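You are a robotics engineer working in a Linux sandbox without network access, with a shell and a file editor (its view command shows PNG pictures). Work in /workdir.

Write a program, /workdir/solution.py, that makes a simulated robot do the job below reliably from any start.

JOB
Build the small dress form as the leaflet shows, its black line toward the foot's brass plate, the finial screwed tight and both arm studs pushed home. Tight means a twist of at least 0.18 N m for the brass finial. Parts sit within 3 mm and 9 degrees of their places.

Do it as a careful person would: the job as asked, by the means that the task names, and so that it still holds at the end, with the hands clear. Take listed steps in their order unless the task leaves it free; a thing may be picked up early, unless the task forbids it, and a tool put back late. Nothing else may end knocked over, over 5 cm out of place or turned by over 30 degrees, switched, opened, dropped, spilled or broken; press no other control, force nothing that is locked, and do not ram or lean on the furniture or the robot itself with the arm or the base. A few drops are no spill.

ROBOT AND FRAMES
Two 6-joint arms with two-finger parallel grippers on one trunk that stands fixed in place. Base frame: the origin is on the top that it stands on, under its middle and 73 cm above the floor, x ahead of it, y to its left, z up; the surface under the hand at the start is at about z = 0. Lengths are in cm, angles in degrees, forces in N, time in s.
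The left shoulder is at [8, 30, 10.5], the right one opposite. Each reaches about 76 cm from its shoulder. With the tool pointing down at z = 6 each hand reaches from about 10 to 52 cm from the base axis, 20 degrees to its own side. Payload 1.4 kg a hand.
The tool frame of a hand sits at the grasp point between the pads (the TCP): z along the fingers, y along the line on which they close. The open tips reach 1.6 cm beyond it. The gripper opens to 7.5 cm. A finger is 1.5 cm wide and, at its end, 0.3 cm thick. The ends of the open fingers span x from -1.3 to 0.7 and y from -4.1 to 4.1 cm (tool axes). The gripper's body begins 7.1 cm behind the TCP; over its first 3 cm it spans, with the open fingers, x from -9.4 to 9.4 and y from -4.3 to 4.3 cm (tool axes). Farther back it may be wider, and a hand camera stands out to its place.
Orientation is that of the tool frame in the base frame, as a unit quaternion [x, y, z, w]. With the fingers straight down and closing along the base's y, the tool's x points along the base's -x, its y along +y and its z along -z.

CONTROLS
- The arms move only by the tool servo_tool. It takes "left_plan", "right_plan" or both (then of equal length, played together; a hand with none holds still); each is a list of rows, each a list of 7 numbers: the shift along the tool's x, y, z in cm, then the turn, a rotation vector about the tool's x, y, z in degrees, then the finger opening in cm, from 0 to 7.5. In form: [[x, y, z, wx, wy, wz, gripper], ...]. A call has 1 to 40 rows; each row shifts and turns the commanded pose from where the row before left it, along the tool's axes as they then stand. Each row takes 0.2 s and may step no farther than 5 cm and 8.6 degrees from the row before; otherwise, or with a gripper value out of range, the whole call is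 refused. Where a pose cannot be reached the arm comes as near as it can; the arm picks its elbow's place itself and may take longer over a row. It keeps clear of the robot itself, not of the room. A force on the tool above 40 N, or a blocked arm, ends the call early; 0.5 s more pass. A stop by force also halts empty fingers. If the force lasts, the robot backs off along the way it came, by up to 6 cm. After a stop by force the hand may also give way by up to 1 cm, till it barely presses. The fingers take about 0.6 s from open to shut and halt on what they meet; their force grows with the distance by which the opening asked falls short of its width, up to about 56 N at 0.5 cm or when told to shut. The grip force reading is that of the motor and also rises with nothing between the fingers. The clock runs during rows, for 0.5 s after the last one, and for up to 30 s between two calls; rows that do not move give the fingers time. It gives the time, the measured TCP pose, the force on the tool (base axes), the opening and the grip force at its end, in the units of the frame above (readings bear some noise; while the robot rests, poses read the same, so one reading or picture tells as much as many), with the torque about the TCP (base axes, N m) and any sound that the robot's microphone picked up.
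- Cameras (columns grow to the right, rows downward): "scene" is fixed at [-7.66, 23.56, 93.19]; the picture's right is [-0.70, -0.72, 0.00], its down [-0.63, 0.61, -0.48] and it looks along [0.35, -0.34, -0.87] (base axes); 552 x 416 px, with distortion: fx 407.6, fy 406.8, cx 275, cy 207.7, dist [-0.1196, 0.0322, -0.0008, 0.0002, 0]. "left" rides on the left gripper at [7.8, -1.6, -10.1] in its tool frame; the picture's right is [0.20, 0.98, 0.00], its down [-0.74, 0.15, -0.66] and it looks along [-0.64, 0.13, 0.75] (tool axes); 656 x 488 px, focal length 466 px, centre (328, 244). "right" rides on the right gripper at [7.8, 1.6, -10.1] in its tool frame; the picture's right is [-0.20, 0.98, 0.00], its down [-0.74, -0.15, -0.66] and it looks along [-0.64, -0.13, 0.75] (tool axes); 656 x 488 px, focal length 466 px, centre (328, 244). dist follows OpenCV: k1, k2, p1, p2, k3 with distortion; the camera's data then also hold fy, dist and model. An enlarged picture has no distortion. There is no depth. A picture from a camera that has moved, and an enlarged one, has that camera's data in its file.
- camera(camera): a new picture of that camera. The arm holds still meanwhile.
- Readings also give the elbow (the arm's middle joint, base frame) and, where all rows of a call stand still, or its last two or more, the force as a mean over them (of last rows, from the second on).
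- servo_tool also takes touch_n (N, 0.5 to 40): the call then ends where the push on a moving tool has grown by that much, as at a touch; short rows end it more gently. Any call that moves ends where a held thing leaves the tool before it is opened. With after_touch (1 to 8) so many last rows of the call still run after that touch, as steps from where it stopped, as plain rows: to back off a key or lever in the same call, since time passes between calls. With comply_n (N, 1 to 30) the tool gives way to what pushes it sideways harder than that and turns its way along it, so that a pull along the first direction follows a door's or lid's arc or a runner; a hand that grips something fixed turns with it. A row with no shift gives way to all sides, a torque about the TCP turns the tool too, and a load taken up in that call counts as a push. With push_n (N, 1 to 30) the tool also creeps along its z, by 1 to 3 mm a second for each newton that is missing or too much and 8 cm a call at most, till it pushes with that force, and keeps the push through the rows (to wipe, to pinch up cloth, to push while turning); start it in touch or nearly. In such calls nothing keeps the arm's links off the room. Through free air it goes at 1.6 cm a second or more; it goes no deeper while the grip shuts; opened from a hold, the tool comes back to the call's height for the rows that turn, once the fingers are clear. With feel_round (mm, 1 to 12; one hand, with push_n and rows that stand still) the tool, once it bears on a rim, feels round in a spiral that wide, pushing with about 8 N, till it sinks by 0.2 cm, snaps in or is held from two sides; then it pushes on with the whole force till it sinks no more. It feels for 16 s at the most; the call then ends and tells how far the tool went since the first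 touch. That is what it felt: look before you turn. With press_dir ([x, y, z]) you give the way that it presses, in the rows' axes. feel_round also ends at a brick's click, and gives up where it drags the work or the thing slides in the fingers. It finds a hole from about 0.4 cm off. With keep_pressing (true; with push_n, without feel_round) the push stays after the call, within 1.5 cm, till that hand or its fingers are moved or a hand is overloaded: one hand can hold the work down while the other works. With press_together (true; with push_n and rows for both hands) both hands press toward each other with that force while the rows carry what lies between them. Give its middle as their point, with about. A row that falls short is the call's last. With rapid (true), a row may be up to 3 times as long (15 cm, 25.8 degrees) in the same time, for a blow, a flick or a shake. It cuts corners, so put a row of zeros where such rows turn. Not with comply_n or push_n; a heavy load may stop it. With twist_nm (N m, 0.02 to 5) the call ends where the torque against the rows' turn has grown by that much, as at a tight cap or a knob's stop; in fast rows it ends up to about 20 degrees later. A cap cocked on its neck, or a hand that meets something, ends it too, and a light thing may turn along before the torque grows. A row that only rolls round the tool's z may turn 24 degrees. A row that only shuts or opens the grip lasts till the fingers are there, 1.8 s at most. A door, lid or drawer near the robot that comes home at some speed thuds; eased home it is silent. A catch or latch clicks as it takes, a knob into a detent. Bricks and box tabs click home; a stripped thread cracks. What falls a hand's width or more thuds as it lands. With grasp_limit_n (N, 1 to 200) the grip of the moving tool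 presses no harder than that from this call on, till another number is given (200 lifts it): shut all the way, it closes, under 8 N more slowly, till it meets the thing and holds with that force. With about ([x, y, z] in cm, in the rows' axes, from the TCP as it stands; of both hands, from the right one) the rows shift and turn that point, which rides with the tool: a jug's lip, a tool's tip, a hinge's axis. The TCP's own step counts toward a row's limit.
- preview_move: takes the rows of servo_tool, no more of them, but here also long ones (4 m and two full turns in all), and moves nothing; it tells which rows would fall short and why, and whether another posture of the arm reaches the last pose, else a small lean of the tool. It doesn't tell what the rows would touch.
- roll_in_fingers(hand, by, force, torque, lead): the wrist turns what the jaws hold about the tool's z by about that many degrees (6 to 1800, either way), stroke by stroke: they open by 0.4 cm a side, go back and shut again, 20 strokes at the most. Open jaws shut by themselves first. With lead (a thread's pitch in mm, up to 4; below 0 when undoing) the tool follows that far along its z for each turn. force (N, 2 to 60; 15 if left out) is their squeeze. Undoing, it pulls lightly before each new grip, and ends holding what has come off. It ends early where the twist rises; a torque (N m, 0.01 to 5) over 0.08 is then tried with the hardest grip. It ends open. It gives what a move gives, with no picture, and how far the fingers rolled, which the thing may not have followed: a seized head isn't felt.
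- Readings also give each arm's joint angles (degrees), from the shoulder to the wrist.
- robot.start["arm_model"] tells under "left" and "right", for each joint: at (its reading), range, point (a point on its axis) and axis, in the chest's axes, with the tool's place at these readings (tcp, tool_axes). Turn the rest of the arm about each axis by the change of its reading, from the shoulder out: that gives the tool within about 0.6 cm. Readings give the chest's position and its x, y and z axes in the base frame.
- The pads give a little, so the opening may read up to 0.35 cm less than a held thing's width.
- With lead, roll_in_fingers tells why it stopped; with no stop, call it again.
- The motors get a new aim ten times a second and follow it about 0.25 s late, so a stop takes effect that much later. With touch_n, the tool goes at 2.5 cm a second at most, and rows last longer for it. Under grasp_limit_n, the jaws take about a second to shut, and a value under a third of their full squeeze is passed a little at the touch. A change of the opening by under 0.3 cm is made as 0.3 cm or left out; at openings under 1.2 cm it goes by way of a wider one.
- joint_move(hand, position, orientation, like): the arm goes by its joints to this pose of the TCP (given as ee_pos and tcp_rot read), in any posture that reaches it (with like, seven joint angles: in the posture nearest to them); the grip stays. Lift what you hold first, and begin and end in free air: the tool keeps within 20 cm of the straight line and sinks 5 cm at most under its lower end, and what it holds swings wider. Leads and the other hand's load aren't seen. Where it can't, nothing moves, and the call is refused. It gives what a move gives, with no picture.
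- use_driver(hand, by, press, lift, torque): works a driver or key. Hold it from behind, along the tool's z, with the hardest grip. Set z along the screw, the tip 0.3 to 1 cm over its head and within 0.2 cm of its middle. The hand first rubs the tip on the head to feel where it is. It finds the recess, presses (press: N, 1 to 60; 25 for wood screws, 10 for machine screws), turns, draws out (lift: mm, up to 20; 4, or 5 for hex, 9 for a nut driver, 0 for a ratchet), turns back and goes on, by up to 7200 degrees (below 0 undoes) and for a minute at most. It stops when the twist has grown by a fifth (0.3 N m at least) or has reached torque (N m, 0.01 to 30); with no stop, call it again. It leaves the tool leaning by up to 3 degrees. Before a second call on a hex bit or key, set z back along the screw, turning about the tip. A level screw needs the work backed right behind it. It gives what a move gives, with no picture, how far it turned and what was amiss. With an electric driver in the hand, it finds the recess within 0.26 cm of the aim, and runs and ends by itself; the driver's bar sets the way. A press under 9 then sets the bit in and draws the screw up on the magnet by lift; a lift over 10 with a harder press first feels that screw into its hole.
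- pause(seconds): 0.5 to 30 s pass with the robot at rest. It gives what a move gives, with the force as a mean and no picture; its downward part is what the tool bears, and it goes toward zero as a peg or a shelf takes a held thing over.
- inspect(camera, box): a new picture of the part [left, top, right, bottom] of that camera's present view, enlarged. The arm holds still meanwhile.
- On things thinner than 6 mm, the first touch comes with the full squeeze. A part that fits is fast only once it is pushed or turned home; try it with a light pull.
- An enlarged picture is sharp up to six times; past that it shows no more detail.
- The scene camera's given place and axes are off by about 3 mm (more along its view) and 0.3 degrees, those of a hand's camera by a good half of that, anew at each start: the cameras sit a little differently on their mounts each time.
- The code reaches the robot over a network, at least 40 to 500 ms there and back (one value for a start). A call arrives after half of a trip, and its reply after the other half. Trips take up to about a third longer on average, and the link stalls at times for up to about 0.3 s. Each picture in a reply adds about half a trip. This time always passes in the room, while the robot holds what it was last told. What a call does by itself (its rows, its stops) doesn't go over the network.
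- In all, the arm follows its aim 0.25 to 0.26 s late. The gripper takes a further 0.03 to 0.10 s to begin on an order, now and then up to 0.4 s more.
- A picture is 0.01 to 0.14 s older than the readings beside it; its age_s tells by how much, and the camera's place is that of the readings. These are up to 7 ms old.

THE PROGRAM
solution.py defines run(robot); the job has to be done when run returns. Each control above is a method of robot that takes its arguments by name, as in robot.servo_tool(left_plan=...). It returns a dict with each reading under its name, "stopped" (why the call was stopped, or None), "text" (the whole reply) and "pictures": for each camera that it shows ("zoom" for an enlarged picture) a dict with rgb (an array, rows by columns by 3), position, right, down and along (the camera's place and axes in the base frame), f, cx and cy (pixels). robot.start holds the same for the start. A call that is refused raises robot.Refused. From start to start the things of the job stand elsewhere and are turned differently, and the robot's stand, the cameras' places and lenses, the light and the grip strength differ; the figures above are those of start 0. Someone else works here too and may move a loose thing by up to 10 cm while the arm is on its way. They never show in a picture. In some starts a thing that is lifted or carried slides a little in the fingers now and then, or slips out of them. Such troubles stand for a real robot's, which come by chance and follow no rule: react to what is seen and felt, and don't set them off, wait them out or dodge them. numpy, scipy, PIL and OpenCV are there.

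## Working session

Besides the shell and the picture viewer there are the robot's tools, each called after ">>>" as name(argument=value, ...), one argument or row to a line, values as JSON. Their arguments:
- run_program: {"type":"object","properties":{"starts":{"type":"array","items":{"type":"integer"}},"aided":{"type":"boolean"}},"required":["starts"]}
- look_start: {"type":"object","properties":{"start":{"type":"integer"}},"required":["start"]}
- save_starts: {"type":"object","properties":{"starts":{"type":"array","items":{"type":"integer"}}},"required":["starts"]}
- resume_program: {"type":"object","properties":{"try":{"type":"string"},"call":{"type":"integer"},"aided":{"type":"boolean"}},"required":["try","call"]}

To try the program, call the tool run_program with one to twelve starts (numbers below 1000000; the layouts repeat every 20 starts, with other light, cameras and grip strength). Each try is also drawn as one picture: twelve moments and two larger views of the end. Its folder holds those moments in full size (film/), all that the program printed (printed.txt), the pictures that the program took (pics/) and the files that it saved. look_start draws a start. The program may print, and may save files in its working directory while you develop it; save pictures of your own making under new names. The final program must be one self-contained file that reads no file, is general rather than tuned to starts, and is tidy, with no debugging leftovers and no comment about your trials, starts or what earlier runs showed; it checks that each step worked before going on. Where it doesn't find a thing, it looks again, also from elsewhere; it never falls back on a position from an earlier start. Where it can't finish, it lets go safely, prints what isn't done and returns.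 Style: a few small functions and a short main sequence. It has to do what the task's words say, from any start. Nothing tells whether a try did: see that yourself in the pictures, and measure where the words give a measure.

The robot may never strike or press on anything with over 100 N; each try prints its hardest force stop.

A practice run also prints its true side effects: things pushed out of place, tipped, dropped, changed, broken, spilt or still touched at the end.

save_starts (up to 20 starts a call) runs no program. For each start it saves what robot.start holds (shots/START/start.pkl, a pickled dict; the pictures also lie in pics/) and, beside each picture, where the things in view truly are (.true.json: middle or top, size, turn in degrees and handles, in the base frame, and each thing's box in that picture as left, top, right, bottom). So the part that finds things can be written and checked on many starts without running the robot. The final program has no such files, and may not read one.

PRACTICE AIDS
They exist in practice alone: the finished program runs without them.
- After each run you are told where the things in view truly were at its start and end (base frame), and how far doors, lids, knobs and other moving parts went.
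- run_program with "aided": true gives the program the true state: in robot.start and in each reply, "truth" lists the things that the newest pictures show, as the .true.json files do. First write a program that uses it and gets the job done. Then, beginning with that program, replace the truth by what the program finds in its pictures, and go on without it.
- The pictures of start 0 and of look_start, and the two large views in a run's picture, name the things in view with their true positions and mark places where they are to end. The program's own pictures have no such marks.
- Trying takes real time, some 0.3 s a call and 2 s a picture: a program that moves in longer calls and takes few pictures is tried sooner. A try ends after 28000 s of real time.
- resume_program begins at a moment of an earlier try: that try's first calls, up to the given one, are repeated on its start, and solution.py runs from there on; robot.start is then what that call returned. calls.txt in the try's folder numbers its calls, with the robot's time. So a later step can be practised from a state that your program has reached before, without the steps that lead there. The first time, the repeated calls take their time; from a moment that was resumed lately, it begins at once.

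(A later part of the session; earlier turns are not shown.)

```bash
cd /workdir; sed -n 1,75p src/shapes.py; grep -n "^def \|^class \|    def " src/see.py src/arm.py src/kin.py; cat tools/cal.py tools/st.py tools/ed.py; cat src/x27.py src/x26.py
```

```text
# ---------------------------------------------------------------- shapes

SLICES = ("hem plate", "hip", "waist", "rib", "bust", "shoulder")
LINED = SLICES[1:]
ROUND = ("stem", "neck", "neck plate", "finial")
LOOSE = (*SLICES, *ROUND)
STUDS = ("stud 1", "stud 2")
SQUARE, OVAL = 200, 2.33
SLOT, BORE = (0.75, 0.55, SQUARE), (0.9, 0.9, 2)
# The body of the form: height, half length, depth to the front (the black line, at -y) and to the back.
BODY = [(0, 4.26, 2.6, 3.0), (1.5, 4.36, 2.7, 3.1), (2.7, 4.23, 2.66, 2.94), (3.6, 4.0, 2.6, 2.7),
        (5.2, 3.33, 2.29, 2.15), (6.0, 3.0, 2.0, 1.95), (6.8, 3.12, 2.18, 2.05), (7.8, 3.33, 2.37, 2.15),
        (8.8, 3.6, 2.68, 2.33), (9.6, 3.75, 2.95, 2.42), (10.1, 3.86, 3.28, 2.45), (10.6, 3.97, 3.1, 2.42),
        (11.4, 4.2, 2.7, 2.4), (13.0, 4.64, 2.03, 2.22), (13.9, 4.43, 1.66, 1.85), (14.4, 3.34, 1.5, 1.6),
        (14.8, 1.68, 1.4, 1.4)]


def ring(z, a, b, power, back=None):
    angle = np.linspace(0, 2 * np.pi, 48, endpoint=False)
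    x, y = np.cos(angle), np.sin(angle)
    radius = (np.abs(x)**power + np.abs(y)**power)**(-1 / power)
    return np.c_[a * radius * x, np.where(y > 0, back or b, b) * radius * y, np.full(48, z)]


def solid(rings, hole=None):
    """Rings of points from bottom to top, closed at the ends or by a hole down their middle."""
    ends = [ring(r[0, 2], *hole) if hole else ring(0, 0.001, 0.001, 2) + r.mean(0) for r in (rings[-1], rings[0])]
    return np.array([*rings, *ends])


def box(x, y, a, b, low, high, *hole):
    return solid([ring(z, a, b, SQUARE) for z in (low, high)], *hole)[:, 6::12] + [x, y, 0]


def turned(profile, *hole):
    return solid([ring(z, radius, radius, 2) for z, radius in profile], *hole)


def section(low, high, ends=9.0):
    """The slice of the body between two heights, cut flat at its ends."""
    return solid([ring(z - low, a, front, OVAL, back).clip([-ends, -9, -9], [ends, 9, 9])
                  for z, a, front, back in BODY if low <= z <= high], SLOT)


class Mesh:
    """Triangles, and the edges that can show in a picture with the normals of the faces beside them."""

    def __init__(self, solids):
        self.count = min(200 + 200 * len(solids), 1500)
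        triangles, edges = [], []
        for a in solids:
            b, d = np.roll(a, -1, 1), np.roll(a, -1, 0)
            c = np.roll(b, -1, 0)
            normal = np.cross(c - a, d - b)
            normal /= np.linalg.norm(normal, axis=-1, keepdims=True) + 1e-12
            triangles += [np.stack(corners, 2).reshape(-1, 3, 3) for corners in ((a, b, c), (a, c, d))]
            edges += [np.stack([a, end, normal, np.roll(normal, 1, k)], 2).reshape(-1, 4, 3)
                      for k, end in enumerate((b, d))]
        self.triangles, self.edges = np.concatenate(triangles), np.concatenate(edges)
        self.sharp = (self.edges[:, 2] * self.edges[:, 3]).sum(1) < 0.8

    def hides(self, eye, points):
        corners = self.triangles - eye
        sides = np.cross(np.roll(corners, -1, 1), corners)
        volume = (sides[:, 0] * corners[:, 2]).sum(1)
        weights = (sides[volume > 1e-6] / volume[volume > 1e-6, None, None]).astype("f4")
        rays = (points - eye).astype("f4")
        a, b, c = (weights[:, k] @ rays.T for k in range(3))
        return ((a > 0) & (b > 0) & (c > 0) & (a + b + c > 1 + 0.2 / np.linalg.norm(rays, axis=1))).any(0)

    def outline(self, eye, count):
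        """Points on the edges that are seen from the eye, and the edges' directions."""
        start, end = self.edges[:, 0], self.edges[:, 1]
src/see.py:9:class View:
src/see.py:12:    def __init__(self, picture, blocked=None):
src/see.py:20:    def eye(self):
src/see.py:23:    def project(self, points):
src/see.py:29:    def on_level(self, pixels, z):
src/see.py:33:    def scale(self, point):
src/see.py:37:    def frames(self, points, margin=3):
src/see.py:41:    def shows(self, points, skip=()):
src/see.py:50:def sample(image, pixels):
src/see.py:56:class Edges:
src/see.py:59:    def __init__(self, view, points, reach, detail):
src/see.py:71:    def project(self, points):
src/see.py:74:    def normals(self, points, along):
src/see.py:79:    def across(dx, dy, nx, ny):
src/see.py:84:    def by_direction(self):
src/see.py:89:    def slide(self, points, along, reach):
src/see.py:101:    def nearest(self, pixels, normals, width):
src/see.py:113:def nudge(place, pivot, step):
src/see.py:118:def visible_outline(view, mesh, place, skip, density=1.0):
src/see.py:125:def search(view, mesh, guesses, reach, spread, skip=(), pivot=None, detail=12):
src/see.py:142:def refine(views, mesh, guess, spread, skip=()):
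src/see.py:170:def fit(views, mesh, guesses, reach, spread, skip=(), **how):
src/arm.py:36:def hand_balls(hand, opening):
src/arm.py:43:def thing_balls(name):
src/arm.py:53:def link_balls(hand, q):
src/arm.py:64:def block_distance(points, block):
src/arm.py:72:def leaflet_distance(points):
src/arm.py:79:def free_space(places, points, skip=()):
src/arm.py:92:class Trouble(Exception):
src/arm.py:96:class OutOfReach(Trouble):
src/arm.py:100:def tool_pose(position, heading, tilt, lean=0.0):
src/arm.py:105:class Arm:
src/arm.py:111:    def __init__(self, robot, hand, places):
src/arm.py:125:    def read(self):
src/arm.py:130:    def q(self):
src/arm.py:134:    def tool(self):
src/arm.py:138:    def aim(self):
src/arm.py:142:    def width(self):
src/arm.py:145:    def joints(self, tools):
src/arm.py:150:    def tool_at(self, q, errors=None):
src/arm.py:155:    def hides(self, eye, points, q=None):
src/arm.py:159:    def screen(self):
src/arm.py:164:        def blocked(eye, points, skip):
src/arm.py:170:    def look(self):
src/arm.py:181:    def balls(self, q, opening=None):
src/arm.py:191:    def room(self, q, opening=None, skip=(), low=False, alone=False):
src/arm.py:206:    def apart(self, q, other_q, opening=None):
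src/arm.py:211:    def fits(self, tools, room=0.5, spare=5.0, **how):
src/arm.py:219:    def anchor(self):
src/arm.py:231:    def rows(self, commands):
src/arm.py:242:    def play(self, commands, **options):
src/arm.py:264:    def bent(self, q, force):
src/arm.py:269:    def course(self, legs):
src/arm.py:282:    def go(self, *legs):
src/arm.py:286:    def settle(self, before, tool, within=0.12, tries=4):
src/arm.py:306:    def trim(self):
src/arm.py:310:    def jaws(self, opening, force=200.0):
src/arm.py:316:    def passable(self, a, b, ends, upright):
src/arm.py:324:    def route(self, goal, direct):
src/arm.py:357:    def travel(self, tool, tries=3):
src/kin.py:22:def rot(axis, degrees):
src/kin.py:34:def pose(position=(0, 0, 0), rotation=np.eye(3)):
src/kin.py:41:def up(height):
src/kin.py:45:def inv(m):
src/kin.py:49:def unit(vector):
src/kin.py:53:def rotvec(rotation):
src/kin.py:57:def turn(vector):
src/kin.py:61:def apply(frames, points):
src/kin.py:65:def between(a, b, shares):
src/kin.py:71:def gap(a, b):
src/kin.py:76:def heading_of(frame):
src/kin.py:80:def wrap(degrees, period=360):
src/kin.py:84:def chain(hand, q):
src/kin.py:99:def forward(hand, q):
src/kin.py:103:def inverse(hand, tool):
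src/kin.py:124:def jacobian(hand, q, point=None):
exec(open('/workdir/tools/off.py').read())
def dev_log(*a,**k): pass
def pic(f):
    j=json.load(open(f[:-4]+'.json'));j['rgb']=np.array(Image.open(f).convert('RGB'));return j
def calviews(s,h,run='045'):
    d=f'/workdir/runs/{run}_start{s}'
    if os.path.exists(d+'/ck_01.pkl'):
        st=pickle.load(open(d+'/ck_01.pkl','rb'));P=st['cell']['places'];last=st['calls']
    else:
        L=layout(s%20);P={'leaflet':L['leaflet']};best={};last=10**6
        for l in open(d+'/log.txt'):
            if l.startswith('mount'): break
            m=re.match(r'seen (.*) (0\.\d+) \[(.*)\]',l)
            if m and float(m[2])>best.get(m[1],0): best[m[1]]=float(m[2]);P[m[1]]=upright([*map(float,m[3].split())],heading_of(L[m[1]]))
        P.update({n:P['holder']@a for n,a in RACKED.items()})
    G=pickle.load(open('/workdir/runs/045_start47/ck_01.pkl','rb'))['arms'][h=='right']['given_mount']
    rep={}
    for k in('left','right'):
        T=forward(k,np.array([25 if k=='left' else -25,-50,120,10,0,0.]));rep.update({k+'_ee_pos':T[:3,3],k+'_tcp_rot':Rotation.from_matrix(T[:3,:3]).as_quat(),k+'_grip_width':7.5})
    F=[f for f in sorted(glob.glob(f'{d}/pics/*_{h}.png'),key=lambda f:int(os.path.basename(f).split('_')[0])) if 0<int(os.path.basename(f).split('_')[0])<last]
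    ds=[pic(f) for f in F[:15]];v=View(ds[0]);v.reply=rep;c=offcell(v);a=getattr(c,h);c.places.update(P);V=[];a.mount=a.given_mount=G
    for p in ds:
        T=View(p).camera@inv(G);a.reply=dict(rep,**{h+'_ee_pos':T[:3,3],h+'_tcp_rot':Rotation.from_matrix(T[:3,:3]).as_quat()})
        c.robot.camera=lambda camera:dict(pictures={h:p});V.append(a.look())
    V=[v for v in V if v.camera[2,2]<-.25]
    calibrate_mount(a,V[:2])
    return c,a,V
def ckviews(s,ck,lo,hi,run='045',width=4.5):
    """hand views of a run between two call numbers, with the state of a checkpoint"""
    d=f'/workdir/runs/{run}_start{s}';st=pickle.load(open(f'{d}/ck_{ck}.pkl','rb'));rep={}
    for k in('left','right'):
        T=forward(k,np.array([100 if k=='left' else -100,-50,120,10,0,0.]));rep.update({k+'_ee_pos':T[:3,3],k+'_tcp_rot':Rotation.from_matrix(T[:3,:3]).as_quat(),k+'_grip_width':width})
    lo=st['calls'] if lo is None else lo
    for f in sorted(glob.glob(f'{d}/pics/*t.png'),key=lambda f:int(os.path.basename(f).split('_')[0])):
        n,h=os.path.basename(f)[:-4].split('_')
        if lo<=int(n)<=hi:
            p=pic(f);v=View(p);v.reply=rep;c=offcell(v);c.places.update(st['cell']['places'])
            for a,dd in zip(c.arms,st['arms']): a.__dict__.update(dd);a.held=None
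            a=getattr(c,h);T=v.camera@inv(a.given_mount);a.reply=dict(rep,**{h+'_ee_pos':T[:3,3],h+'_tcp_rot':Rotation.from_matrix(T[:3,:3]).as_quat()})
            c.robot.camera=lambda camera:dict(pictures={h:p});yield int(n),c,a,a.look()
def heldviews(s,name,run='047'):
    """own-camera views from the moment a part was taken"""
    ck='took_'+name.replace(' ','_');p=f'/workdir/runs/{run}_start{s}/ck_{ck}.pkl'
    if not os.path.exists(p): return
    st=pickle.load(open(p,'rb'));h='left' if st['arms'][0]['held'] else 'right';on=False
    for n,c,a,v in ckviews(s,ck,None,10**6,run,st['reply'][h+'_grip_width']):
        if a.hand!=h: continue
        on=on or np.linalg.norm(a.read[:3,3]-st['reply'][h+'_ee_pos'])<.3
        if on: a.held=name;yield n,c,a,v
def pairs(s,name,run='047'):
    """(cell, worker, own view, observer view) for each line-up after a part was taken"""
    last=None
    for n,c,a,v in heldviews(s,name,run):
        o=a.other;f=f'/workdir/runs/{run}_start{s}/pics/{n+1:03}_{o.hand}.png'
        if os.path.exists(f):
            p=pic(f);T=View(p).camera@inv(o.given_mount);h=o.hand
            o.reply=a.reply=dict(a.reply,**{h+'_ee_pos':T[:3,3],h+'_tcp_rot':Rotation.from_matrix(T[:3,:3]).as_quat(),h+'_grip_width':7.5})
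            own=a.look();c.robot.camera=lambda camera:dict(pictures={h:p});yield c,a,own,o.look()
exec(open('/workdir/tools/cal.py').read())
def state(d,ck,t=None):
    """cell at a checkpoint, with the arms where the trouble pictures number t were taken"""
    st=pickle.load(open(f'{d}/ck_{ck}.pkl','rb'));r=dict(st['reply'])
    if t:
        for h,dd in zip(('left','right'),st['arms']):
            cam=pickle.load(open(f'{d}/t{t}{h}.pkl','rb'))['cam'];T=View(dict(cam,rgb=None)).camera@inv(dd['given_mount'])
            r.update({h+'_ee_pos':T[:3,3],h+'_tcp_rot':Rotation.from_matrix(T[:3,:3]).as_quat()})
    v=View(pic(sorted(glob.glob(d+'/pics/*scene.png'))[0]));v.reply=r;c=offcell(v);c.places.update(st['cell']['places'])
    for k,x in st['cell'].items():
        if k!='places': setattr(c,k,x)
    for a,dd in zip(c.arms,st['arms']): a.__dict__.update(dd);a.reply=r;a.posture=a.q
    return c
def gaps(c,a,q=None,opening=None,most=6):
    P,R=a.balls(a.q if q is None else q,opening)
    for n,pl in c.places.items():
        d=free_space({n:pl},P[2:])-R[2:]
        if d.min()<most: print('  ',n,pl[:3,3].round(1),round(heading_of(pl)),'gap',d.min().round(1),'ball',d.argmin()+2,P[d.argmin()+2].round(1))
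def sub(f,a,b):
    f='/workdir/src/'+f+'.py';s=open(f).read();assert a in s,(f,a);open(f,'w').write(s.replace(a,b))
def cut(f,a,b,new=''):
    f='/workdir/src/'+f+'.py';s=open(f).read();i=s.index(a);j=s.index(b,i+1) if b else len(s);open(f,'w').write(s[:i]+new+s[j:])
def dev_end(cell):
    if len(cell.done)==len(STEPS):
        try:
            a=lean_from_above(cell);b=lean_from_sides(cell);dev_log('LEANS',a,b)
        except Exception as e: dev_log('LEANS failed',repr(e))
        withdraw(cell)
def run(robot):
    cell=start(robot)
    arm, mouth = fetch(cell, "column"), cell.places["foot"] @ up(3.38)
    earlier=list(look_ahead(arm, mouth));first=arm.hold
    hover=mouth@up(1.5)
    rest(arm.other)
    arm.travel(up(1.5) @ hover @ inv(arm.hold))
    vantage([arm.other], *watching(arm, mouth, corners_in_reach(arm, mouth, inv(arm.hold))[1]))
    for k in range(4):
        arm.go((hover @ inv(arm.hold), 0, 5))
        found = line_up(arm, mouth, *earlier)
        sides=corners_in_reach(arm, mouth, inv(arm.hold))[0].tolist()
        side=sides[k%len(sides)]
        dev_log('VAR',side,quiet=True)
        z=mate(arm, found, 1, side)
        undo_swing(arm,first)
        dev_log('RES',side,z,rotvec(arm.hold@inv(first))[1])
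    arm.go((hover @ inv(arm.hold), 0, 5))
    persist(cell,set_column);persist(cell,thread,'stem');persist(cell,thread,'hem plate');withdraw(cell)
```

```bash
cd /workdir; sed -n 75,173p src/see.py; cat src/dv.py | cut -c1-200
```

```text
        step = self.project(points + 0.01 * along) - self.project(points)
        return step[:, ::-1] * [1, -1] / (np.linalg.norm(step, axis=1, keepdims=True) + 1e-12)

    @staticmethod
    def across(dx, dy, nx, ny):
        """The part of the gradient that runs clearly along a normal."""
        return np.maximum(np.linalg.norm(dx * nx + dy * ny, axis=-1) - np.linalg.norm(dx * ny - dy * nx, axis=-1), 0)

    @cached_property
    def by_direction(self):
        maps = [self.across(self.dx, self.dy, np.cos(a), np.sin(a)).astype("f4") for a in np.arange(12) * np.pi / 12]
        maps = [m / (m + FAINT) for m in maps]
        return np.array([m - 0.7 * cv2.blur(m, (11, 11)) for m in maps])

    def slide(self, points, along, reach):
        """The shift in the picture that lays an outline best on the edges, with its score."""
        r = int(reach * self.scale) + 1
        maps = np.pad(self.by_direction, ((0, 0), (r, r), (r, r)))
        normals = self.normals(points, along)
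        directions = np.round(np.arctan2(normals[:, 1], normals[:, 0]) * 12 / np.pi).astype(int) % 12
        pixels = np.clip(self.project(points).round(), 0, np.array(self.dx.shape[1::-1]) - 1).astype(int)
        score = sum(maps[k, y:y + 2 * r + 1, x:x + 2 * r + 1] for k, (x, y) in zip(directions, pixels)) / len(points)
        shifts = np.mgrid[-r:r + 1, -r:r + 1][::-1].reshape(2, -1).T
        score = score.ravel() * (1 - 0.1 * (shifts**2).sum(1) / r**2)
        return score.max(), shifts[score.argmax()]

    def nearest(self, pixels, normals, width):
        """For each outline point, how far along its normal the likeliest edge lies (cm) and how clear that is."""
        steps = np.arange(-int(4 * width * self.scale) - 4, int(4 * width * self.scale) + 5) / 2
        at = pixels[:, None] + steps[:, None] * normals[:, None]
        slope = self.across(sample(self.dx, at), sample(self.dy, at), *normals.T[..., None, None])
        before, here, after = slope[:, :-2], slope[:, 1:-1], slope[:, 2:]
        offset = (steps[1:-1] + 0.25 * (after - before) / np.maximum(2 * here - before - after, 1e-9)) / self.scale
        clear = here / (here + FAINT) * (here > np.maximum(before, after)) * np.exp(-0.5 * (offset / width)**2)
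        best = np.arange(len(pixels)), clear.argmax(1)
        return offset[best].clip(-1, 1), clear[best]


def nudge(place, pivot, step):
    """A pose shifted by step[:3] and turned by step[3:] about a point."""
    return pose(pivot + step[:3], turn(step[3:])) @ pose(-pivot) @ place


def visible_outline(view, mesh, place, skip, density=1.0):
    points, along = mesh.outline(apply(inv(place), view.eye)[0], int(density * mesh.count))
    points, along = apply(place, points), along @ place[:3, :3].T
    seen = view.shows(points, skip)
    return points[seen], along[seen], seen.sum() / max(len(seen), 1)


def search(view, mesh, guesses, reach, spread, skip=(), pivot=None, detail=12):
    """Slide each guessed pose over the picture; returns (score, pose) for each, best first."""
    outlines = [(guess, *visible_outline(view, mesh, guess, skip, 0.6)[:2]) for guess in guesses]
    outlines = [outline for outline in outlines if len(outline[1]) >= 15]
    if not outlines:
        return []
    edges, found = Edges(view, np.vstack([outline[1] for outline in outlines]), reach + 0.5, detail), []
    for guess, points, along in outlines:
        score, shift = edges.slide(points, along, reach)
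        middle = points.mean(0)
        about = middle if pivot is None else pivot
        moved = [apply(nudge(np.eye(4), about, step), middle)[0] for step in 0.01 * np.diag(spread)]
        moves = (edges.project(np.array(moved)) - edges.project(middle)).T / 0.01
        found.append((score, nudge(guess, about, np.linalg.pinv(moves) @ shift * spread)))
    return sorted(found, key=lambda item: -item[0])


def refine(views, mesh, guess, spread, skip=()):
    """Pull a pose onto the pictures' edges; spread is how far off it may be (cm and degrees, base axes)."""
    spread, state, pivot, place = np.array(spread, float), np.zeros(6), None, guess
    for detail, widths in ((12, (0.25, 0.2, 0.15, 0.1)), (30, (0.1, 0.07, 0.05)), (45, (0.04, 0.04, 0.04))):
        sights = []
        for view in views:
            points, along, seen = visible_outline(view, mesh, place, skip)
            if len(points) >= 15:
                edges = Edges(view, points, 1, detail)
                sights.append((edges, apply(inv(place), points), edges.normals(points, along), seen))
                pivot = points.mean(0) if pivot is None else pivot
        if not sights:
            return Fit(guess, 0.0, 0.0)
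        for width in widths:
            places = np.array([nudge(guess, pivot, s * spread) for s in state + 0.01 * np.eye(7, 6, -1)])
            stiffness, pull, scores = np.eye(6), -state, []
            for edges, local, normals, _ in sights:
                pixels = edges.project(apply(places, local))
                moves = ((pixels[1:] - pixels[0]) * normals).sum(-1).T / 0.01 / edges.scale
                offset, clear = edges.nearest(pixels[0], normals, max(width, 0.7 / edges.scale))
                weighed = moves.T * clear**2 * 60 / len(clear) / width**2
                stiffness, pull = stiffness + weighed @ moves, pull + weighed @ offset
                scores.append(clear)
            state = state + np.linalg.solve(stiffness, pull)
        place = nudge(guess, pivot, state * spread)
    return Fit(place, np.concatenate(scores).mean(), max(sight[3] for sight in sights))


def fit(views, mesh, guesses, reach, spread, skip=(), **how):
    starts = search(views[0], mesh, guesses, reach, spread, skip, **how)
    fits = [refine(views, mesh, start, spread, skip) for score, start in starts[:3] if score > 0.75 * starts[0][0]]
    return max(fits, key=lambda found: found.score, default=Fit(guesses[0], 0.0, 0.0))
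import pickle,time
from PIL import Image
np.set_printoptions(precision=2,suppress=True,linewidth=200)
NAMES={'black foot':'foot','turned stem':'stem','brass finial':'finial','dress form leaflet':'leaflet','parts holder':'holder'}
def tname(t): return NAMES.get(t['name'],t['name'].replace(' section',''))
def tpose(t):
    n=tname(t);return pose(t['centre'],rot(2,t['yaw']))@pose([0,.2 if n=='bust' else 0,-t['size'][2]/2])
def truths(r): return {tname(t):tpose(t) for t in r.get('truth',[]) if 'stud' not in t['name']}
def tr(r,n): return [(t['centre'],t['yaw'],t['tilt']) for t in r.get('truth',[]) if tname(t)==n]
def extra(r): return [l for l in r['text'].split('\n') if not l.startswith(('left_','right_','chest','t:','left joints','right joints','stops so far'))]
def dev_reply(a):
    e=extra(a.reply)
    if e: dev_log('   !',a.hand,a.reply.get('t'),str(e)[:150],quiet='short' in str(e))
def proj(c,P):
    d=np.asarray(P,float)-c['position'];z=d@c['along'];x=d@c['right']/z;y=d@c['down']/z
    if 'dist' in c:
        k=c['dist'];r2=x*x+y*y;g=1+k[0]*r2+k[1]*r2*r2;x,y=x*g,y*g
    return np.stack([c['cx']+c['f']*x,c['cy']+c.get('fy',c['f'])*y],-1),z
def snap(robot,name,cam,box=None,**extra):
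    r=robot.camera(camera=cam) if box is None else robot.inspect(camera=cam,box=[int(b) for b in box])
    p=r['pictures'][cam if box is None else 'zoom']
    Image.fromarray(p['rgb']).save(name+'.png')
    pickle.dump(dict(cam={k:v for k,v in p.items() if k!='rgb'},r={k:v for k,v in r.items() if k!='pictures'},**extra),open(name+'.pkl','wb'))
    return r
def mount0(h):
    s=1 if h=='right' else -1
    M=np.array([[-.2*s,.98,0],[-.74,-.15*s,-.66],[-.64,-.13*s,.755]]).T
    return pose([7.8,1.6*s,-10.1],Rotation.from_matrix(M).as_matrix())
def draw(view,items,im=None,skip=None):
    im=view.rgb.copy() if im is None else im
    for mesh,P,col,*sk in items:
        pts=visible_outline(view,mesh,P,sk)[0]
        for u in view.project(pts): cv2.circle(im,tuple((u*16).round().astype(int)),14,col,-1,cv2.LINE_AA,4)
    return im
def label(im,s): cv2.putText(im,s,(4,22),0,0.7,(0,0,0),4);cv2.putText(im,s,(4,22),0,0.7,(255,255,0),2);return im
def dev_view(a,v): pass
def save_view(name,v,**extra):
    Image.fromarray(v.rgb).save(name+'.png',compress_level=1);pickle.dump(dict({k:x for k,x in v.__dict__.items() if k not in('rgb','blocked')},**extra),open(name+'.pkl','wb'))
def load_view(name):
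    v=View.__new__(View);v.__dict__.update(pickle.load(open(name+'.pkl','rb')));v.rgb=np.array(Image.open(name+'.png').convert('RGB'));v.blocked=None;return v
OPT=[]
def dev_options(o): OPT.append(sorted(o,key=lambda x:-x[1].score))
def fmt(a): return f'{a:.2f}' if isinstance(a,(float,np.floating)) else str(a)
def dev_log(*a,quiet=False):
    s=' '.join(map(fmt,a));open('log.txt','a').write(s+'\n')
    if not quiet and str(a[0]) not in('sight',' cost','mount'): print(s)
PV=["every row is in reach"]
def dev_preview(a,r):
    k=''.join(c for c in r['text'] if not c.isdigit())
    if k not in PV: PV.append(k);print('PREVIEW',{k:v for k,v in r.items() if k not in('truth',)})
NF=[0]
def dev_fit(view,name,f,mesh=None,skip=None):
    NF[0]+=1;im=view.rgb.copy();pts=visible_outline(view,mesh or MESHES[name],f.pose,skip or (name,))[0]
    for u in view.project(pts): cv2.circle(im,tuple((u*16).round().astype(int)),12,(255,0,255),-1,cv2.LINE_AA,4)
    Image.fromarray(label(im[::-1,::-1].copy(),f'{NF[0]} {name} {f.score:.2f}')).save(f'f{NF[0]:03}.jpg',quality=88)
TRUE={};RAW={};CALLS=[0];STATE=None
class Spy:
    def __init__(s,robot): s.r=robot;s.start=robot.start;s.Refused=robot.Refused;s.note(robot.start)
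    def note(s,r):
        TRUE.update(truths(r));RAW.update({tname(t):t for t in r.get('truth',[])})
    def __getattr__(s,k):
        def g(**kw):
            CALLS[0]+=1;r=getattr(s.r,k)(**kw);s.note(r);return r
        return g
KEEP=('errors','mount','given_mount','held','hold','load','weight','bias','force','command','posture','opening','barred','doubt')
def checkpoint(c,tag):
    st=dict(calls=CALLS[0],cell={k:v for k,v in c.__dict__.items() if k not in('robot','left','right','arms','scene')},arms=[{k:getattr(a,k) for k in KEEP} for a in c.arms],reply={k:v for k,v in c.lef
    pickle.dump(st,open(f'ck_{tag.replace(" ","_")}.pkl','wb'));dev_log('CK',tag,CALLS[0],c.left.reply['t'],quiet=True)
def start(robot):
    r=Spy(robot)
    if STATE is None: return Cell(r)
    import base64;S=[pickle.loads(base64.b64decode(x)) for x in STATE.split()];S=[x for x in S if np.abs(np.r_[x['reply']['left_ee_pos'],x['reply']['right_ee_pos']]-np.r_[robot.start['left_ee_pos'],ro
    if not S:
        assert robot.start['t']<1;return Cell(r)
    st=S[0];CALLS[0]=st['calls'];r.start=st['reply'];c=Cell(r)
    c.places.update(st['cell'].pop('places'));c.__dict__.update(st['cell'])
    for a,d in zip(c.arms,st['arms']): a.doubt=0;a.__dict__.update(d)
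    return c
def truly(c,*names,cams=('scene','right','left')):
    o={}
    for cam in cams:
        for t in c.robot.camera(camera=cam).get('truth',[]):
            if tname(t) in names: o.setdefault(tname(t),(t['centre'],t['yaw'],t['tilt']))
        if len(o)==len(names): break
    return o
def true_studs(c):
    if not RAW: return
    T=[t for cam in ('right','left') for t in c.robot.camera(camera=cam).get('truth',[])];S=[t for t in T if tname(t)=='shoulder']
    if S: return sorted({(*((np.array(t['centre'])-S[0]['centre'])@rot(2,S[0]['yaw'])).round(2).tolist(),t['tilt']) for t in T if 'stud' in t['name'] and t['centre'][2]>10}),S[0]['centre'],S[0]['tilt'
NT=[0]
def dev_trouble(c,t):
    import traceback
    NT[0]+=1;dev_log('TROUBLE',NT[0],CALLS[0],c.left.reply['t'],t,'<',' '.join(f.name for f in traceback.extract_tb(t.__traceback__)[1:]))
    for cam in('scene','left','right'): snap(c.robot,f't{NT[0]}{cam}',cam)
    if NT[0]>=MAXT: raise SystemExit
MAXT=14
def dev_end(c): pass
```

```bash
cd /workdir; sed -n 90,160p src/shapes.py | grep -n -i "column\|RACKED\|SEATS\|BLOCKS" ; cat tools/off.py; ls runs/063_start219/pics | awk -F_ '$1>=270' | tr '\n' ' '; ls runs/054_start185/pics | awk -F_ '$1>=240 && $1<330' | tr '\n' ' '; ls runs/063_start219 | grep -v "^f[0-9]" | tr '\n' ' '
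```

```text
4:RACKED = {"column": pose([0, 3, 0.85]), "stud 1": sideways(0, 0.45, -3.8, 4.05, 3),
6:SEATS = {"column": 1.4, "stem": 3.8, "hem plate": 7.6, "hip": 8.4, "waist": 12.0, "rib": 15.2, "bust": 17.2,
13:    "column": [box(0, 0, 0.7, 0.5, 0, 2), turned([(2, 1.4), (2.4, 1.4)]), box(0, 0, 0.7, 0.5, 2.4, 24),
33:SHAPES["column end"] = [*SHAPES["column"][:2], box(0, 0, 0.7, 0.5, 2.4, 5)]
exec(open('/workdir/tools/d2.py').read())
class Fake:
    class Refused(Exception): pass
    def __init__(s,reply): s.start=reply
def offcell(v):
    c=Cell.__new__(Cell);c.robot=Fake(v.reply);c.places={}
    c.left,c.right=c.arms=[Arm(c.robot,h,c.places) for h in('left','right')];c.left.other,c.right.other=c.right,c.left
    v.blocked=c.blocked;c.scene=v;return c
def setview(c,v):
    for a in c.arms: a.reply=v.reply
    v.blocked=c.blocked
S18=[21,22,23,24,25,26,27,28,30,31,32,35]
def closeup(v,n,P,size=330,half=None,text=None,mesh=None):
    pts,al,_=visible_outline(v,mesh or MESHES[n],P,(n,));u=v.project(pts);m=(u.min(0)+u.max(0))/2;h=half or np.ptp(u,axis=0).max()*.6;z=size/2/h
    im=cv2.warpAffine(v.rgb,np.c_[z*np.eye(2),size/2-z*m],(size,size),flags=cv2.INTER_CUBIC)
    e=Edges(v,pts,1,45);cl=e.nearest(e.project(pts),e.normals(pts,al),max(.04,.7/e.scale))[1]
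    for p,c_ in zip((u-m)*z+size/2,cl): cv2.circle(im,tuple((p*16).round().astype(int)),12,(0,255,0) if c_>.35 else (255,0,0),-1,cv2.LINE_AA,4)
    return label(im,text or n)
def handviews(s,h):
    ds=[load(f[:-4]) for f in sorted(glob.glob(f'runs/016_start{s}/{h}??.pkl'))]
    rep={}
    for k in('left','right'):
        T=forward(k,np.array([25 if k=='left' else -25,-50,120,10,0,0.]));rep.update({k+'_ee_pos':T[:3,3],k+'_tcp_rot':Rotation.from_matrix(T[:3,:3]).as_quat(),k+'_grip_width':7.5})
    v=View(ds[0]['cam']);v.reply=rep;c=offcell(v);a=getattr(c,h);c.places.update(ds[0]['places']);V=[]
    for d in ds:
        T=d['read'];a.reply=dict(rep,**{h+'_ee_pos':T[:3,3],h+'_tcp_rot':Rotation.from_matrix(T[:3,:3]).as_quat()})
        c.robot.camera=lambda camera:dict(pictures={h:d['cam']});V.append(a.look())
    return c,a,V
def layout(s):
    T={}
    for f in glob.glob(f'shots/{s}/pics/*.true.json'):
        j=json.load(open(f));T.update(truths(dict(truth=j if isinstance(j,list) else j['things'])))
    for f in glob.glob(f'runs/018_start{s+20}/m?.pkl'): T={**pickle.load(open(f,'rb'))['truth'],**T}
    for f in glob.glob(f'runs/016_start{s}/left00.pkl'): T={**pickle.load(open(f,'rb'))['places'],**T}
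    if 'leaflet' not in T: T['leaflet']=upright((61.7,-17.1 if s==16 else -10.1,0),-89)
    return T
279_scene.json 279_scene.png 280_zoom.json 280_zoom.png 281_zoom.json 281_zoom.png 282_zoom.json 282_zoom.png 283_zoom.json 283_zoom.png 284_zoom.json 284_zoom.png 291_left.json 291_left.png 297_left.json 297_left.png 303_scene.json 303_scene.png 304_zoom.json 304_zoom.png 305_zoom.json 305_zoom.png 306_zoom.json 306_zoom.png 307_zoom.json 307_zoom.png 308_zoom.json 308_zoom.png 309_zoom.json 309_zoom.png 310_zoom.json 310_zoom.png 311_zoom.json 311_zoom.png 312_zoom.json 312_zoom.png 313_zoom.json 313_zoom.png 314_zoom.json 314_zoom.png 315_zoom.json 315_zoom.png 316_zoom.json 316_zoom.png 317_zoom.json 317_zoom.png 318_zoom.json 318_zoom.png 319_zoom.json 319_zoom.png 320_zoom.json 320_zoom.png 321_zoom.json 321_zoom.png 327_left.json 327_left.png 330_left.json 330_left.png 338_right.json 338_right.png 341_right.json 341_right.png 348_left.json 348_left.png 352_left.json 352_left.png 357_right.json 357_right.png 360_right.json 360_right.png 366_left.json 366_left.png 369_left.json 369_left.png 374_right.json 374_right.png 377_right.json 377_right.png 383_left.json 383_left.png 386_left.json 386_left.png 391_right.json 391_right.png 394_right.json 394_right.png 400_left.json 400_left.png 403_left.json 403_left.png 408_right.json 408_right.png 411_right.json 411_right.png 412_scene.json 412_scene.png 413_left.json 413_left.png 414_right.json 414_right.png 417_scene.json 417_scene.png 420_right.json 420_right.png 421_scene.json 421_scene.png 422_left.json 422_left.png 423_right.json 423_right.png 430_scene.json 430_scene.png 431_zoom.json 431_zoom.png 432_zoom.json 432_zoom.png 433_zoom.json 433_zoom.png 434_zoom.json 434_zoom.png 435_zoom.json 435_zoom.png 440_left.json 440_left.png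 443_left.json 443_left.png 449_left.json 449_left.png 454_scene.json 454_scene.png 455_zoom.json 455_zoom.png 456_zoom.json 456_zoom.png 457_zoom.json 457_zoom.png 458_zoom.json 458_zoom.png 459_zoom.json 459_zoom.png 460_zoom.json 460_zoom.png 461_zoom.json 461_zoom.png 462_zoom.json 462_zoom.png 463_zoom.json 463_zoom.png 464_zoom.json 464_zoom.png 465_zoom.json 465_zoom.png 466_zoom.json 466_zoom.png 467_zoom.json 467_zoom.png 468_zoom.json 468_zoom.png 469_zoom.json 469_zoom.png 470_zoom.json 470_zoom.png 471_zoom.json 471_zoom.png 472_zoom.json 472_zoom.png 479_left.json 479_left.png 482_left.json 482_left.png 490_right.json 490_right.png 493_right.json 493_right.png 500_left.json 500_left.png 503_left.json 503_left.png 509_right.json 509_right.png 512_right.json 512_right.png 517_left.json 517_left.png 520_left.json 520_left.png 525_right.json 525_right.png 528_right.json 528_right.png 534_left.json 534_left.png 537_left.json 537_left.png 542_right.json 542_right.png 545_right.json 545_right.png 550_left.json 550_left.png 553_left.json 553_left.png 559_right.json 559_right.png 560_scene.json 560_scene.png 561_left.json 561_left.png 562_right.json 562_right.png 242_scene.json 242_scene.png 243_zoom.json 243_zoom.png 244_zoom.json 244_zoom.png 245_zoom.json 245_zoom.png 252_left.json 252_left.png 256_left.json 256_left.png 262_right.json 262_right.png 268_left.json 268_left.png 274_scene.json 274_scene.png 275_zoom.json 275_zoom.png 276_zoom.json 276_zoom.png 277_zoom.json 277_zoom.png 278_zoom.json 278_zoom.png 279_zoom.json 279_zoom.png 280_zoom.json 280_zoom.png 281_zoom.json 281_zoom.png 282_zoom.json 282_zoom.png 283_zoom.json 283_zoom.png 284_zoom.json 284_zoom.png 285_zoom.json 285_zoom.png 286_zoom.json 286_zoom.png 287_zoom.json 287_zoom.png 288_zoom.json 288_zoom.png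 296_left.json 296_left.png 299_left.json 299_left.png 305_right.json 305_right.png 308_right.json 308_right.png 314_left.json 314_left.png 317_left.json 317_left.png 323_right.json 323_right.png 326_right.json 326_right.png calls.txt ck_01.pkl ck_02.pkl ck_took_column.pkl film film.png log.txt pics printed.txt solution.py t1left.pkl t1left.png t1right.pkl t1right.png t1scene.pkl t1scene.png t2left.pkl t2left.png t2right.pkl t2right.png t2scene.pkl t2scene.png t3left.pkl t3left.png t3right.pkl t3right.png t3scene.pkl t3scene.png t4left.pkl t4left.png t4right.pkl t4right.png t4scene.pkl t4scene.png 
```

```bash
cd /workdir; sed -n 1,103p src/arm.py | grep -v "^$" | cut -c1-170 | sed -n 18,90p; sed -n 178,218p src/arm.py; sed -n 314,378p src/arm.py
```

```text
    "stud 2": [(0, 0, 1.05, 1.05, 1.05, 1.6, 2.85), (0, 0, 0.35, 0.35, 0.35, 0, 1.6)],
}
ROBOT_BLOCKS = [(0, 0, 5.5, 5.5, 5.5, 0, 14), (-8, 0, 10, 3.5, 3.5, 0, 90),
                (6.4, 30, 6, 6, 6, 0, 14.2), (6.4, -30, 6, 6, 6, 0, 14.2),
                (5, 30, 4.7, 11, 2, 0, 6.2), (5, -30, 4.7, 11, 2, 0, 6.2)]
# Balls that fill a finger (y from its pad outward) and the gripper's body: x, y, z, radius.
FINGER_BALLS = np.array([
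    (-0.1, 0.1, 1.0, 0.6), (-0.1, 0.1, 0, 0.7), (-1.2, 0.1, 0, 0.6), (-0.2, 0.2, -1.4, 0.8), (-2.1, 0.2, -1.4, 0.7),
    (-0.4, 0.6, -3, 1.0), (-3.0, 0.6, -3, 1.0), (-0.7, 1.2, -5.3, 1.4), (-3, 1.2, -5.3, 1.4), (-5.5, 1.2, -5.3, 1.4),
    (-8.2, 1.2, -6.6, 1.5), (-0.7, 1.2, -8, 1.5), (-4.4, 1.2, -8, 1.5), (-8.2, 1.2, -8.5, 1.5)])
BODY_BALLS = np.array([(x, y, -8.8, 1.8) for x in (-1, -4.4, -7.8) for y in (-2.8, 0, 2.8)] + [(-4.4, 0, -12.5, 3.4)])
TRAVEL_ROOM = 2.0
RANDOM = np.random.default_rng(0)
def hand_balls(hand, opening):
    side = 1 if hand == "right" else -1
    finger = FINGER_BALLS + [0, opening / 2, 0, 0]
    stalk = np.linspace((-1, 0.4 * side, -12.6, 0.8), (7, 1.6 * side, -11.4, 0.8), 5)
    return np.vstack([finger, finger * [1, -1, 1, 1], BODY_BALLS, stalk, [(8.7, 1.8 * side, -11.1, 1.8)]])
def thing_balls(name):
    balls = []
    for x, y, a, b, corner, low, high in BLOCKS[name]:
        radius = min(b, (high - low) / 2)
        for z in np.linspace(low + radius, high - radius, int((high - low) / 2) + 1):
            middles = ring(z, a - radius, b - radius, 2 if corner else SQUARE)[::48 if a - radius < 0.3 else 3]
            balls += [(*middle, radius) for middle in middles + [x, y, 0]]
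    return np.array(balls)
def link_balls(hand, q):
    """Middles of the balls that fill an arm's links; the first four are the upper arm's."""
    shoulder, elbow, wrist, root, _ = chain(hand, q)
    plane = rot(2, q[..., 0])
    knee = elbow + plane @ rot(1, q[..., 1:3].sum(-1)) @ [-6.0, 0, 3]
    motor = root + plane @ rot(1, q[..., 1:4].sum(-1)) @ [-5.5, 0, 0]
    upper = [shoulder + (elbow - shoulder) * t for t in (0.2, 0.45, 0.7, 1)]
    fore = [knee + (wrist - knee) * t for t in (0, 0.25, 0.5, 0.75, 1)]
    return np.stack(upper + fore + [root, motor], -2), np.array([4, 4, 4.5, 5.5, 6, 6, 6, 6, 6, 5, 5])
def block_distance(points, block):
    x, y, a, b, corner, low, high = block
    dx, dy = np.abs(points[..., 0] - x) - a + corner, np.abs(points[..., 1] - y) - b + corner
    flat = np.hypot(np.maximum(dx, 0), np.maximum(dy, 0)) + np.minimum(np.maximum(dx, dy), 0) - corner
    dz = np.maximum(points[..., 2] - high, low - points[..., 2])
    return np.hypot(np.maximum(flat, 0), np.maximum(dz, 0)) + np.minimum(np.maximum(flat, dz), 0)
def leaflet_distance(points):
    """Distance from the leaning leaflet, from the wall behind it and from the far side of the aisle along the table."""
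    x, y, z = np.moveaxis(points, -1, 0)
    board = np.maximum(block_distance(points, (0, 0, 21, 9.7, 0, 0, 26.5)), 0.495 * z - 0.869 * (y + 9.7))
    return np.min([board, 11 - 0.04 * np.abs(x) - y, y + 87], 0)
def free_space(places, points, skip=()):
    """Distance of points from the robot's fixed parts and from the things at their places."""
    room = np.min([block_distance(points, block) for block in ROBOT_BLOCKS], 0)
    for name, place in places.items():
        if name not in skip:
            local = (points - place[:3, 3]) @ place[:3, :3]
            near = [leaflet_distance(local)] if name == "leaflet" else [block_distance(local, b) for b in BLOCKS[name]]
            room = np.minimum(room, np.min(near, 0))
    return room
# ---------------------------------------------------------------- arms
class Trouble(Exception):
    """A step did not work out."""
class OutOfReach(Trouble):
    """A move was not begun because the arm could not follow it."""
def tool_pose(position, heading, tilt, lean=0.0):
    """The tool with its fingers swung up from straight down by tilt, toward heading."""
    return pose(position, rot(2, heading) @ rot(0, lean) @ rot(1, 180 - np.asarray(tilt)))
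        view.blocked = lambda *sight: np.any([screen(*sight) for screen in screens], 0)
        return view

    def balls(self, q, opening=None):
        """Middles and radii of balls that fill the links, the hand and its load."""
        balls = hand_balls(self.hand, self.width if opening is None else opening)
        for name, at in self.load.items() if self.held else ():
            load = thing_balls(name)
            balls = np.vstack([balls, np.c_[apply(self.hold @ at, load[:, :3]), load[:, 3]]])
        links, radii = link_balls(self.hand, q)
        middles = np.concatenate([links + self.errors[6:], apply(self.tool_at(q), balls[:, :3])], -2)
        return middles, np.r_[radii, balls[:, 3]]

    def room(self, q, opening=None, skip=(), low=False, alone=False):
        """Least gap to anything for each posture; low lets the fingertips and the load reach the table."""
        points, radii = self.balls(q, opening)
        room = (free_space(self.places, points[:, 2:], skip) - radii[2:]).min(1) + self.leeway
        height = points[..., 2] - radii
        for x, y, top in self.hazards:
            room = np.minimum(room, (block_distance(points[:, 3:], (x, y, 3, 3, 0, 0, top)) - radii[3:]).min(1))
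        for posture in self.barred:
            room = np.minimum(room, np.abs(q - posture).max(1) / 4 - 1)
        if low:
            height = height + 3.0 * (apply(inv(self.tool_at(q)), points)[..., 2] > -4.5)
        own = np.linalg.norm(points[:, 11:, None] - points[:, None, :4], axis=-1) - radii[11:, None] - radii[:4]
        room = np.minimum(np.minimum(room, height.min(1)) - self.doubt, own.min((1, 2)) - 0.4)
        return room if alone else np.minimum(room, self.apart(q, self.other.q, opening) - 1.0)

    def apart(self, q, other_q, opening=None):
        """Gap to the other arm for each posture."""
        (points, radii), (others, sizes) = self.balls(q, opening), self.other.balls(other_q)
        return ((cdist(points.reshape(-1, 3), others) - sizes).min(1).reshape(points.shape[:2]) - radii).min(1)

    def fits(self, tools, room=0.5, spare=5.0, **how):
        """Which of the tool poses are in reach and clear of everything."""
        q, reach = self.joints(tools)
        good = reach > spare
        if good.any():
            good[good] = self.room(q[good], **how) > room
        return good

        self.play([self.command], grasp_limit_n=force)

    def passable(self, a, b, ends, upright):
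        q = np.linspace(a, b, int(np.abs(a - b).max() / 2.5) + 2)
        if self.held and (self.tool_at(q) @ self.hold @ np.r_[upright[0], 0])[:, 2].min() < upright[1]:
            return False
        need = np.min([room - 0.2 + 0.06 * np.abs(q - end).max(1) for end, room in ends], 0)
        need = np.minimum(need, TRAVEL_ROOM)
        return all((self.room(q[k::4]) > need[k::4]).all() for k in (1, 3, 2, 0) if k < len(q))

    def route(self, goal, direct):
        """Postures that lead clear of everything from here to the goal, by two random trees."""
        start = self.posture
        ends = list(zip((start, goal), self.room(np.array([start, goal]))))
        if ends[1][1] < -1.1 - self.doubt:
            dev_log("goal blocked", self.hand, ends[1][1], goal)  #dev
            raise OutOfReach(f"something is in the {self.hand} arm's way")
        upright = None
        if self.held:
            up = (self.aim @ self.hold)[2, :3]
            last = (self.tool_at(goal) @ self.hold)[2, :3] @ up
            upright = up, min(last - 0.02, 0.98 if self.held in ("foot", "holder") else 0.8)
        if direct and self.passable(start, goal, ends, upright):
            return [start, goal]
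        trees = [[start]], [[goal]]
        for attempt in range(60):
            q = start + (goal - start) * RANDOM.uniform(-0.2, 1.2, (30, 1)).clip(0, 1)
            jolt = RANDOM.normal(size=(30, 6)) * [15, 20, 20, 10, 5, 8] * min(0.6 + attempt / 12, 2.5)
            jolt[:, 3] -= jolt[:, 1] + jolt[:, 2]
            q = np.clip(q + jolt, Q_LOW + [4, 4, 36, 4, 12, 4], Q_HIGH - [4, 4, 4, 4, 12, 4])
            q = q[(self.room(q) > TRAVEL_ROOM) & (np.abs(self.joints(self.tool_at(q))[0] - q).max(1) < 1)]
            for node in q[:8]:
                paths = []
                for tree in trees:
                    near = [tree[0]] + sorted(tree[1:], key=lambda path: np.linalg.norm(path[-1] - node))[:2]
                    path = next((p for p in near if self.passable(p[-1], node, ends, upright)), None)
                    if path:
                        tree.append(path + [node])
                        paths.append(path)
                if len(paths) == 2:
                    return paths[0] + [node] + paths[1][::-1]
        raise OutOfReach(f"no free way for the {self.hand} arm")

    def travel(self, tool, tries=3):
        """Go to a tool pose round whatever is in the way."""
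        goal, reach = self.joints(tool)
        if reach < -1:
            raise OutOfReach(f"the {self.hand} arm does not reach there")
        way = self.route(goal, tries == 3)
        self.bias, self.force = np.zeros(6), np.zeros(6)
        commands = []
        for a, b in zip(way, way[1:]):
            poses = forward(self.hand, np.linspace(a, b, 11))
            shift, angle = gap(poses[:-1], poses[1:])
            count = int(10 * max(shift.max() / 4.2, angle.max() / 7.5) * (1.4 if self.held else 1)) + 3
            pace = np.minimum(np.minimum(np.arange(1, count + 1), np.arange(count, 0, -1)), 3)
            commands += [self.bent(a + (b - a) * s, self.force) for s in np.cumsum(pace) / pace.sum()]
        self.posture = way[-1]
        try:
            self.play(commands + commands[-1:])
        except OutOfReach:
            dev_log("way", np.array(way), quiet=True)  #dev
            if tries == 1:
                raise
            self.travel(tool, tries - 1)
```

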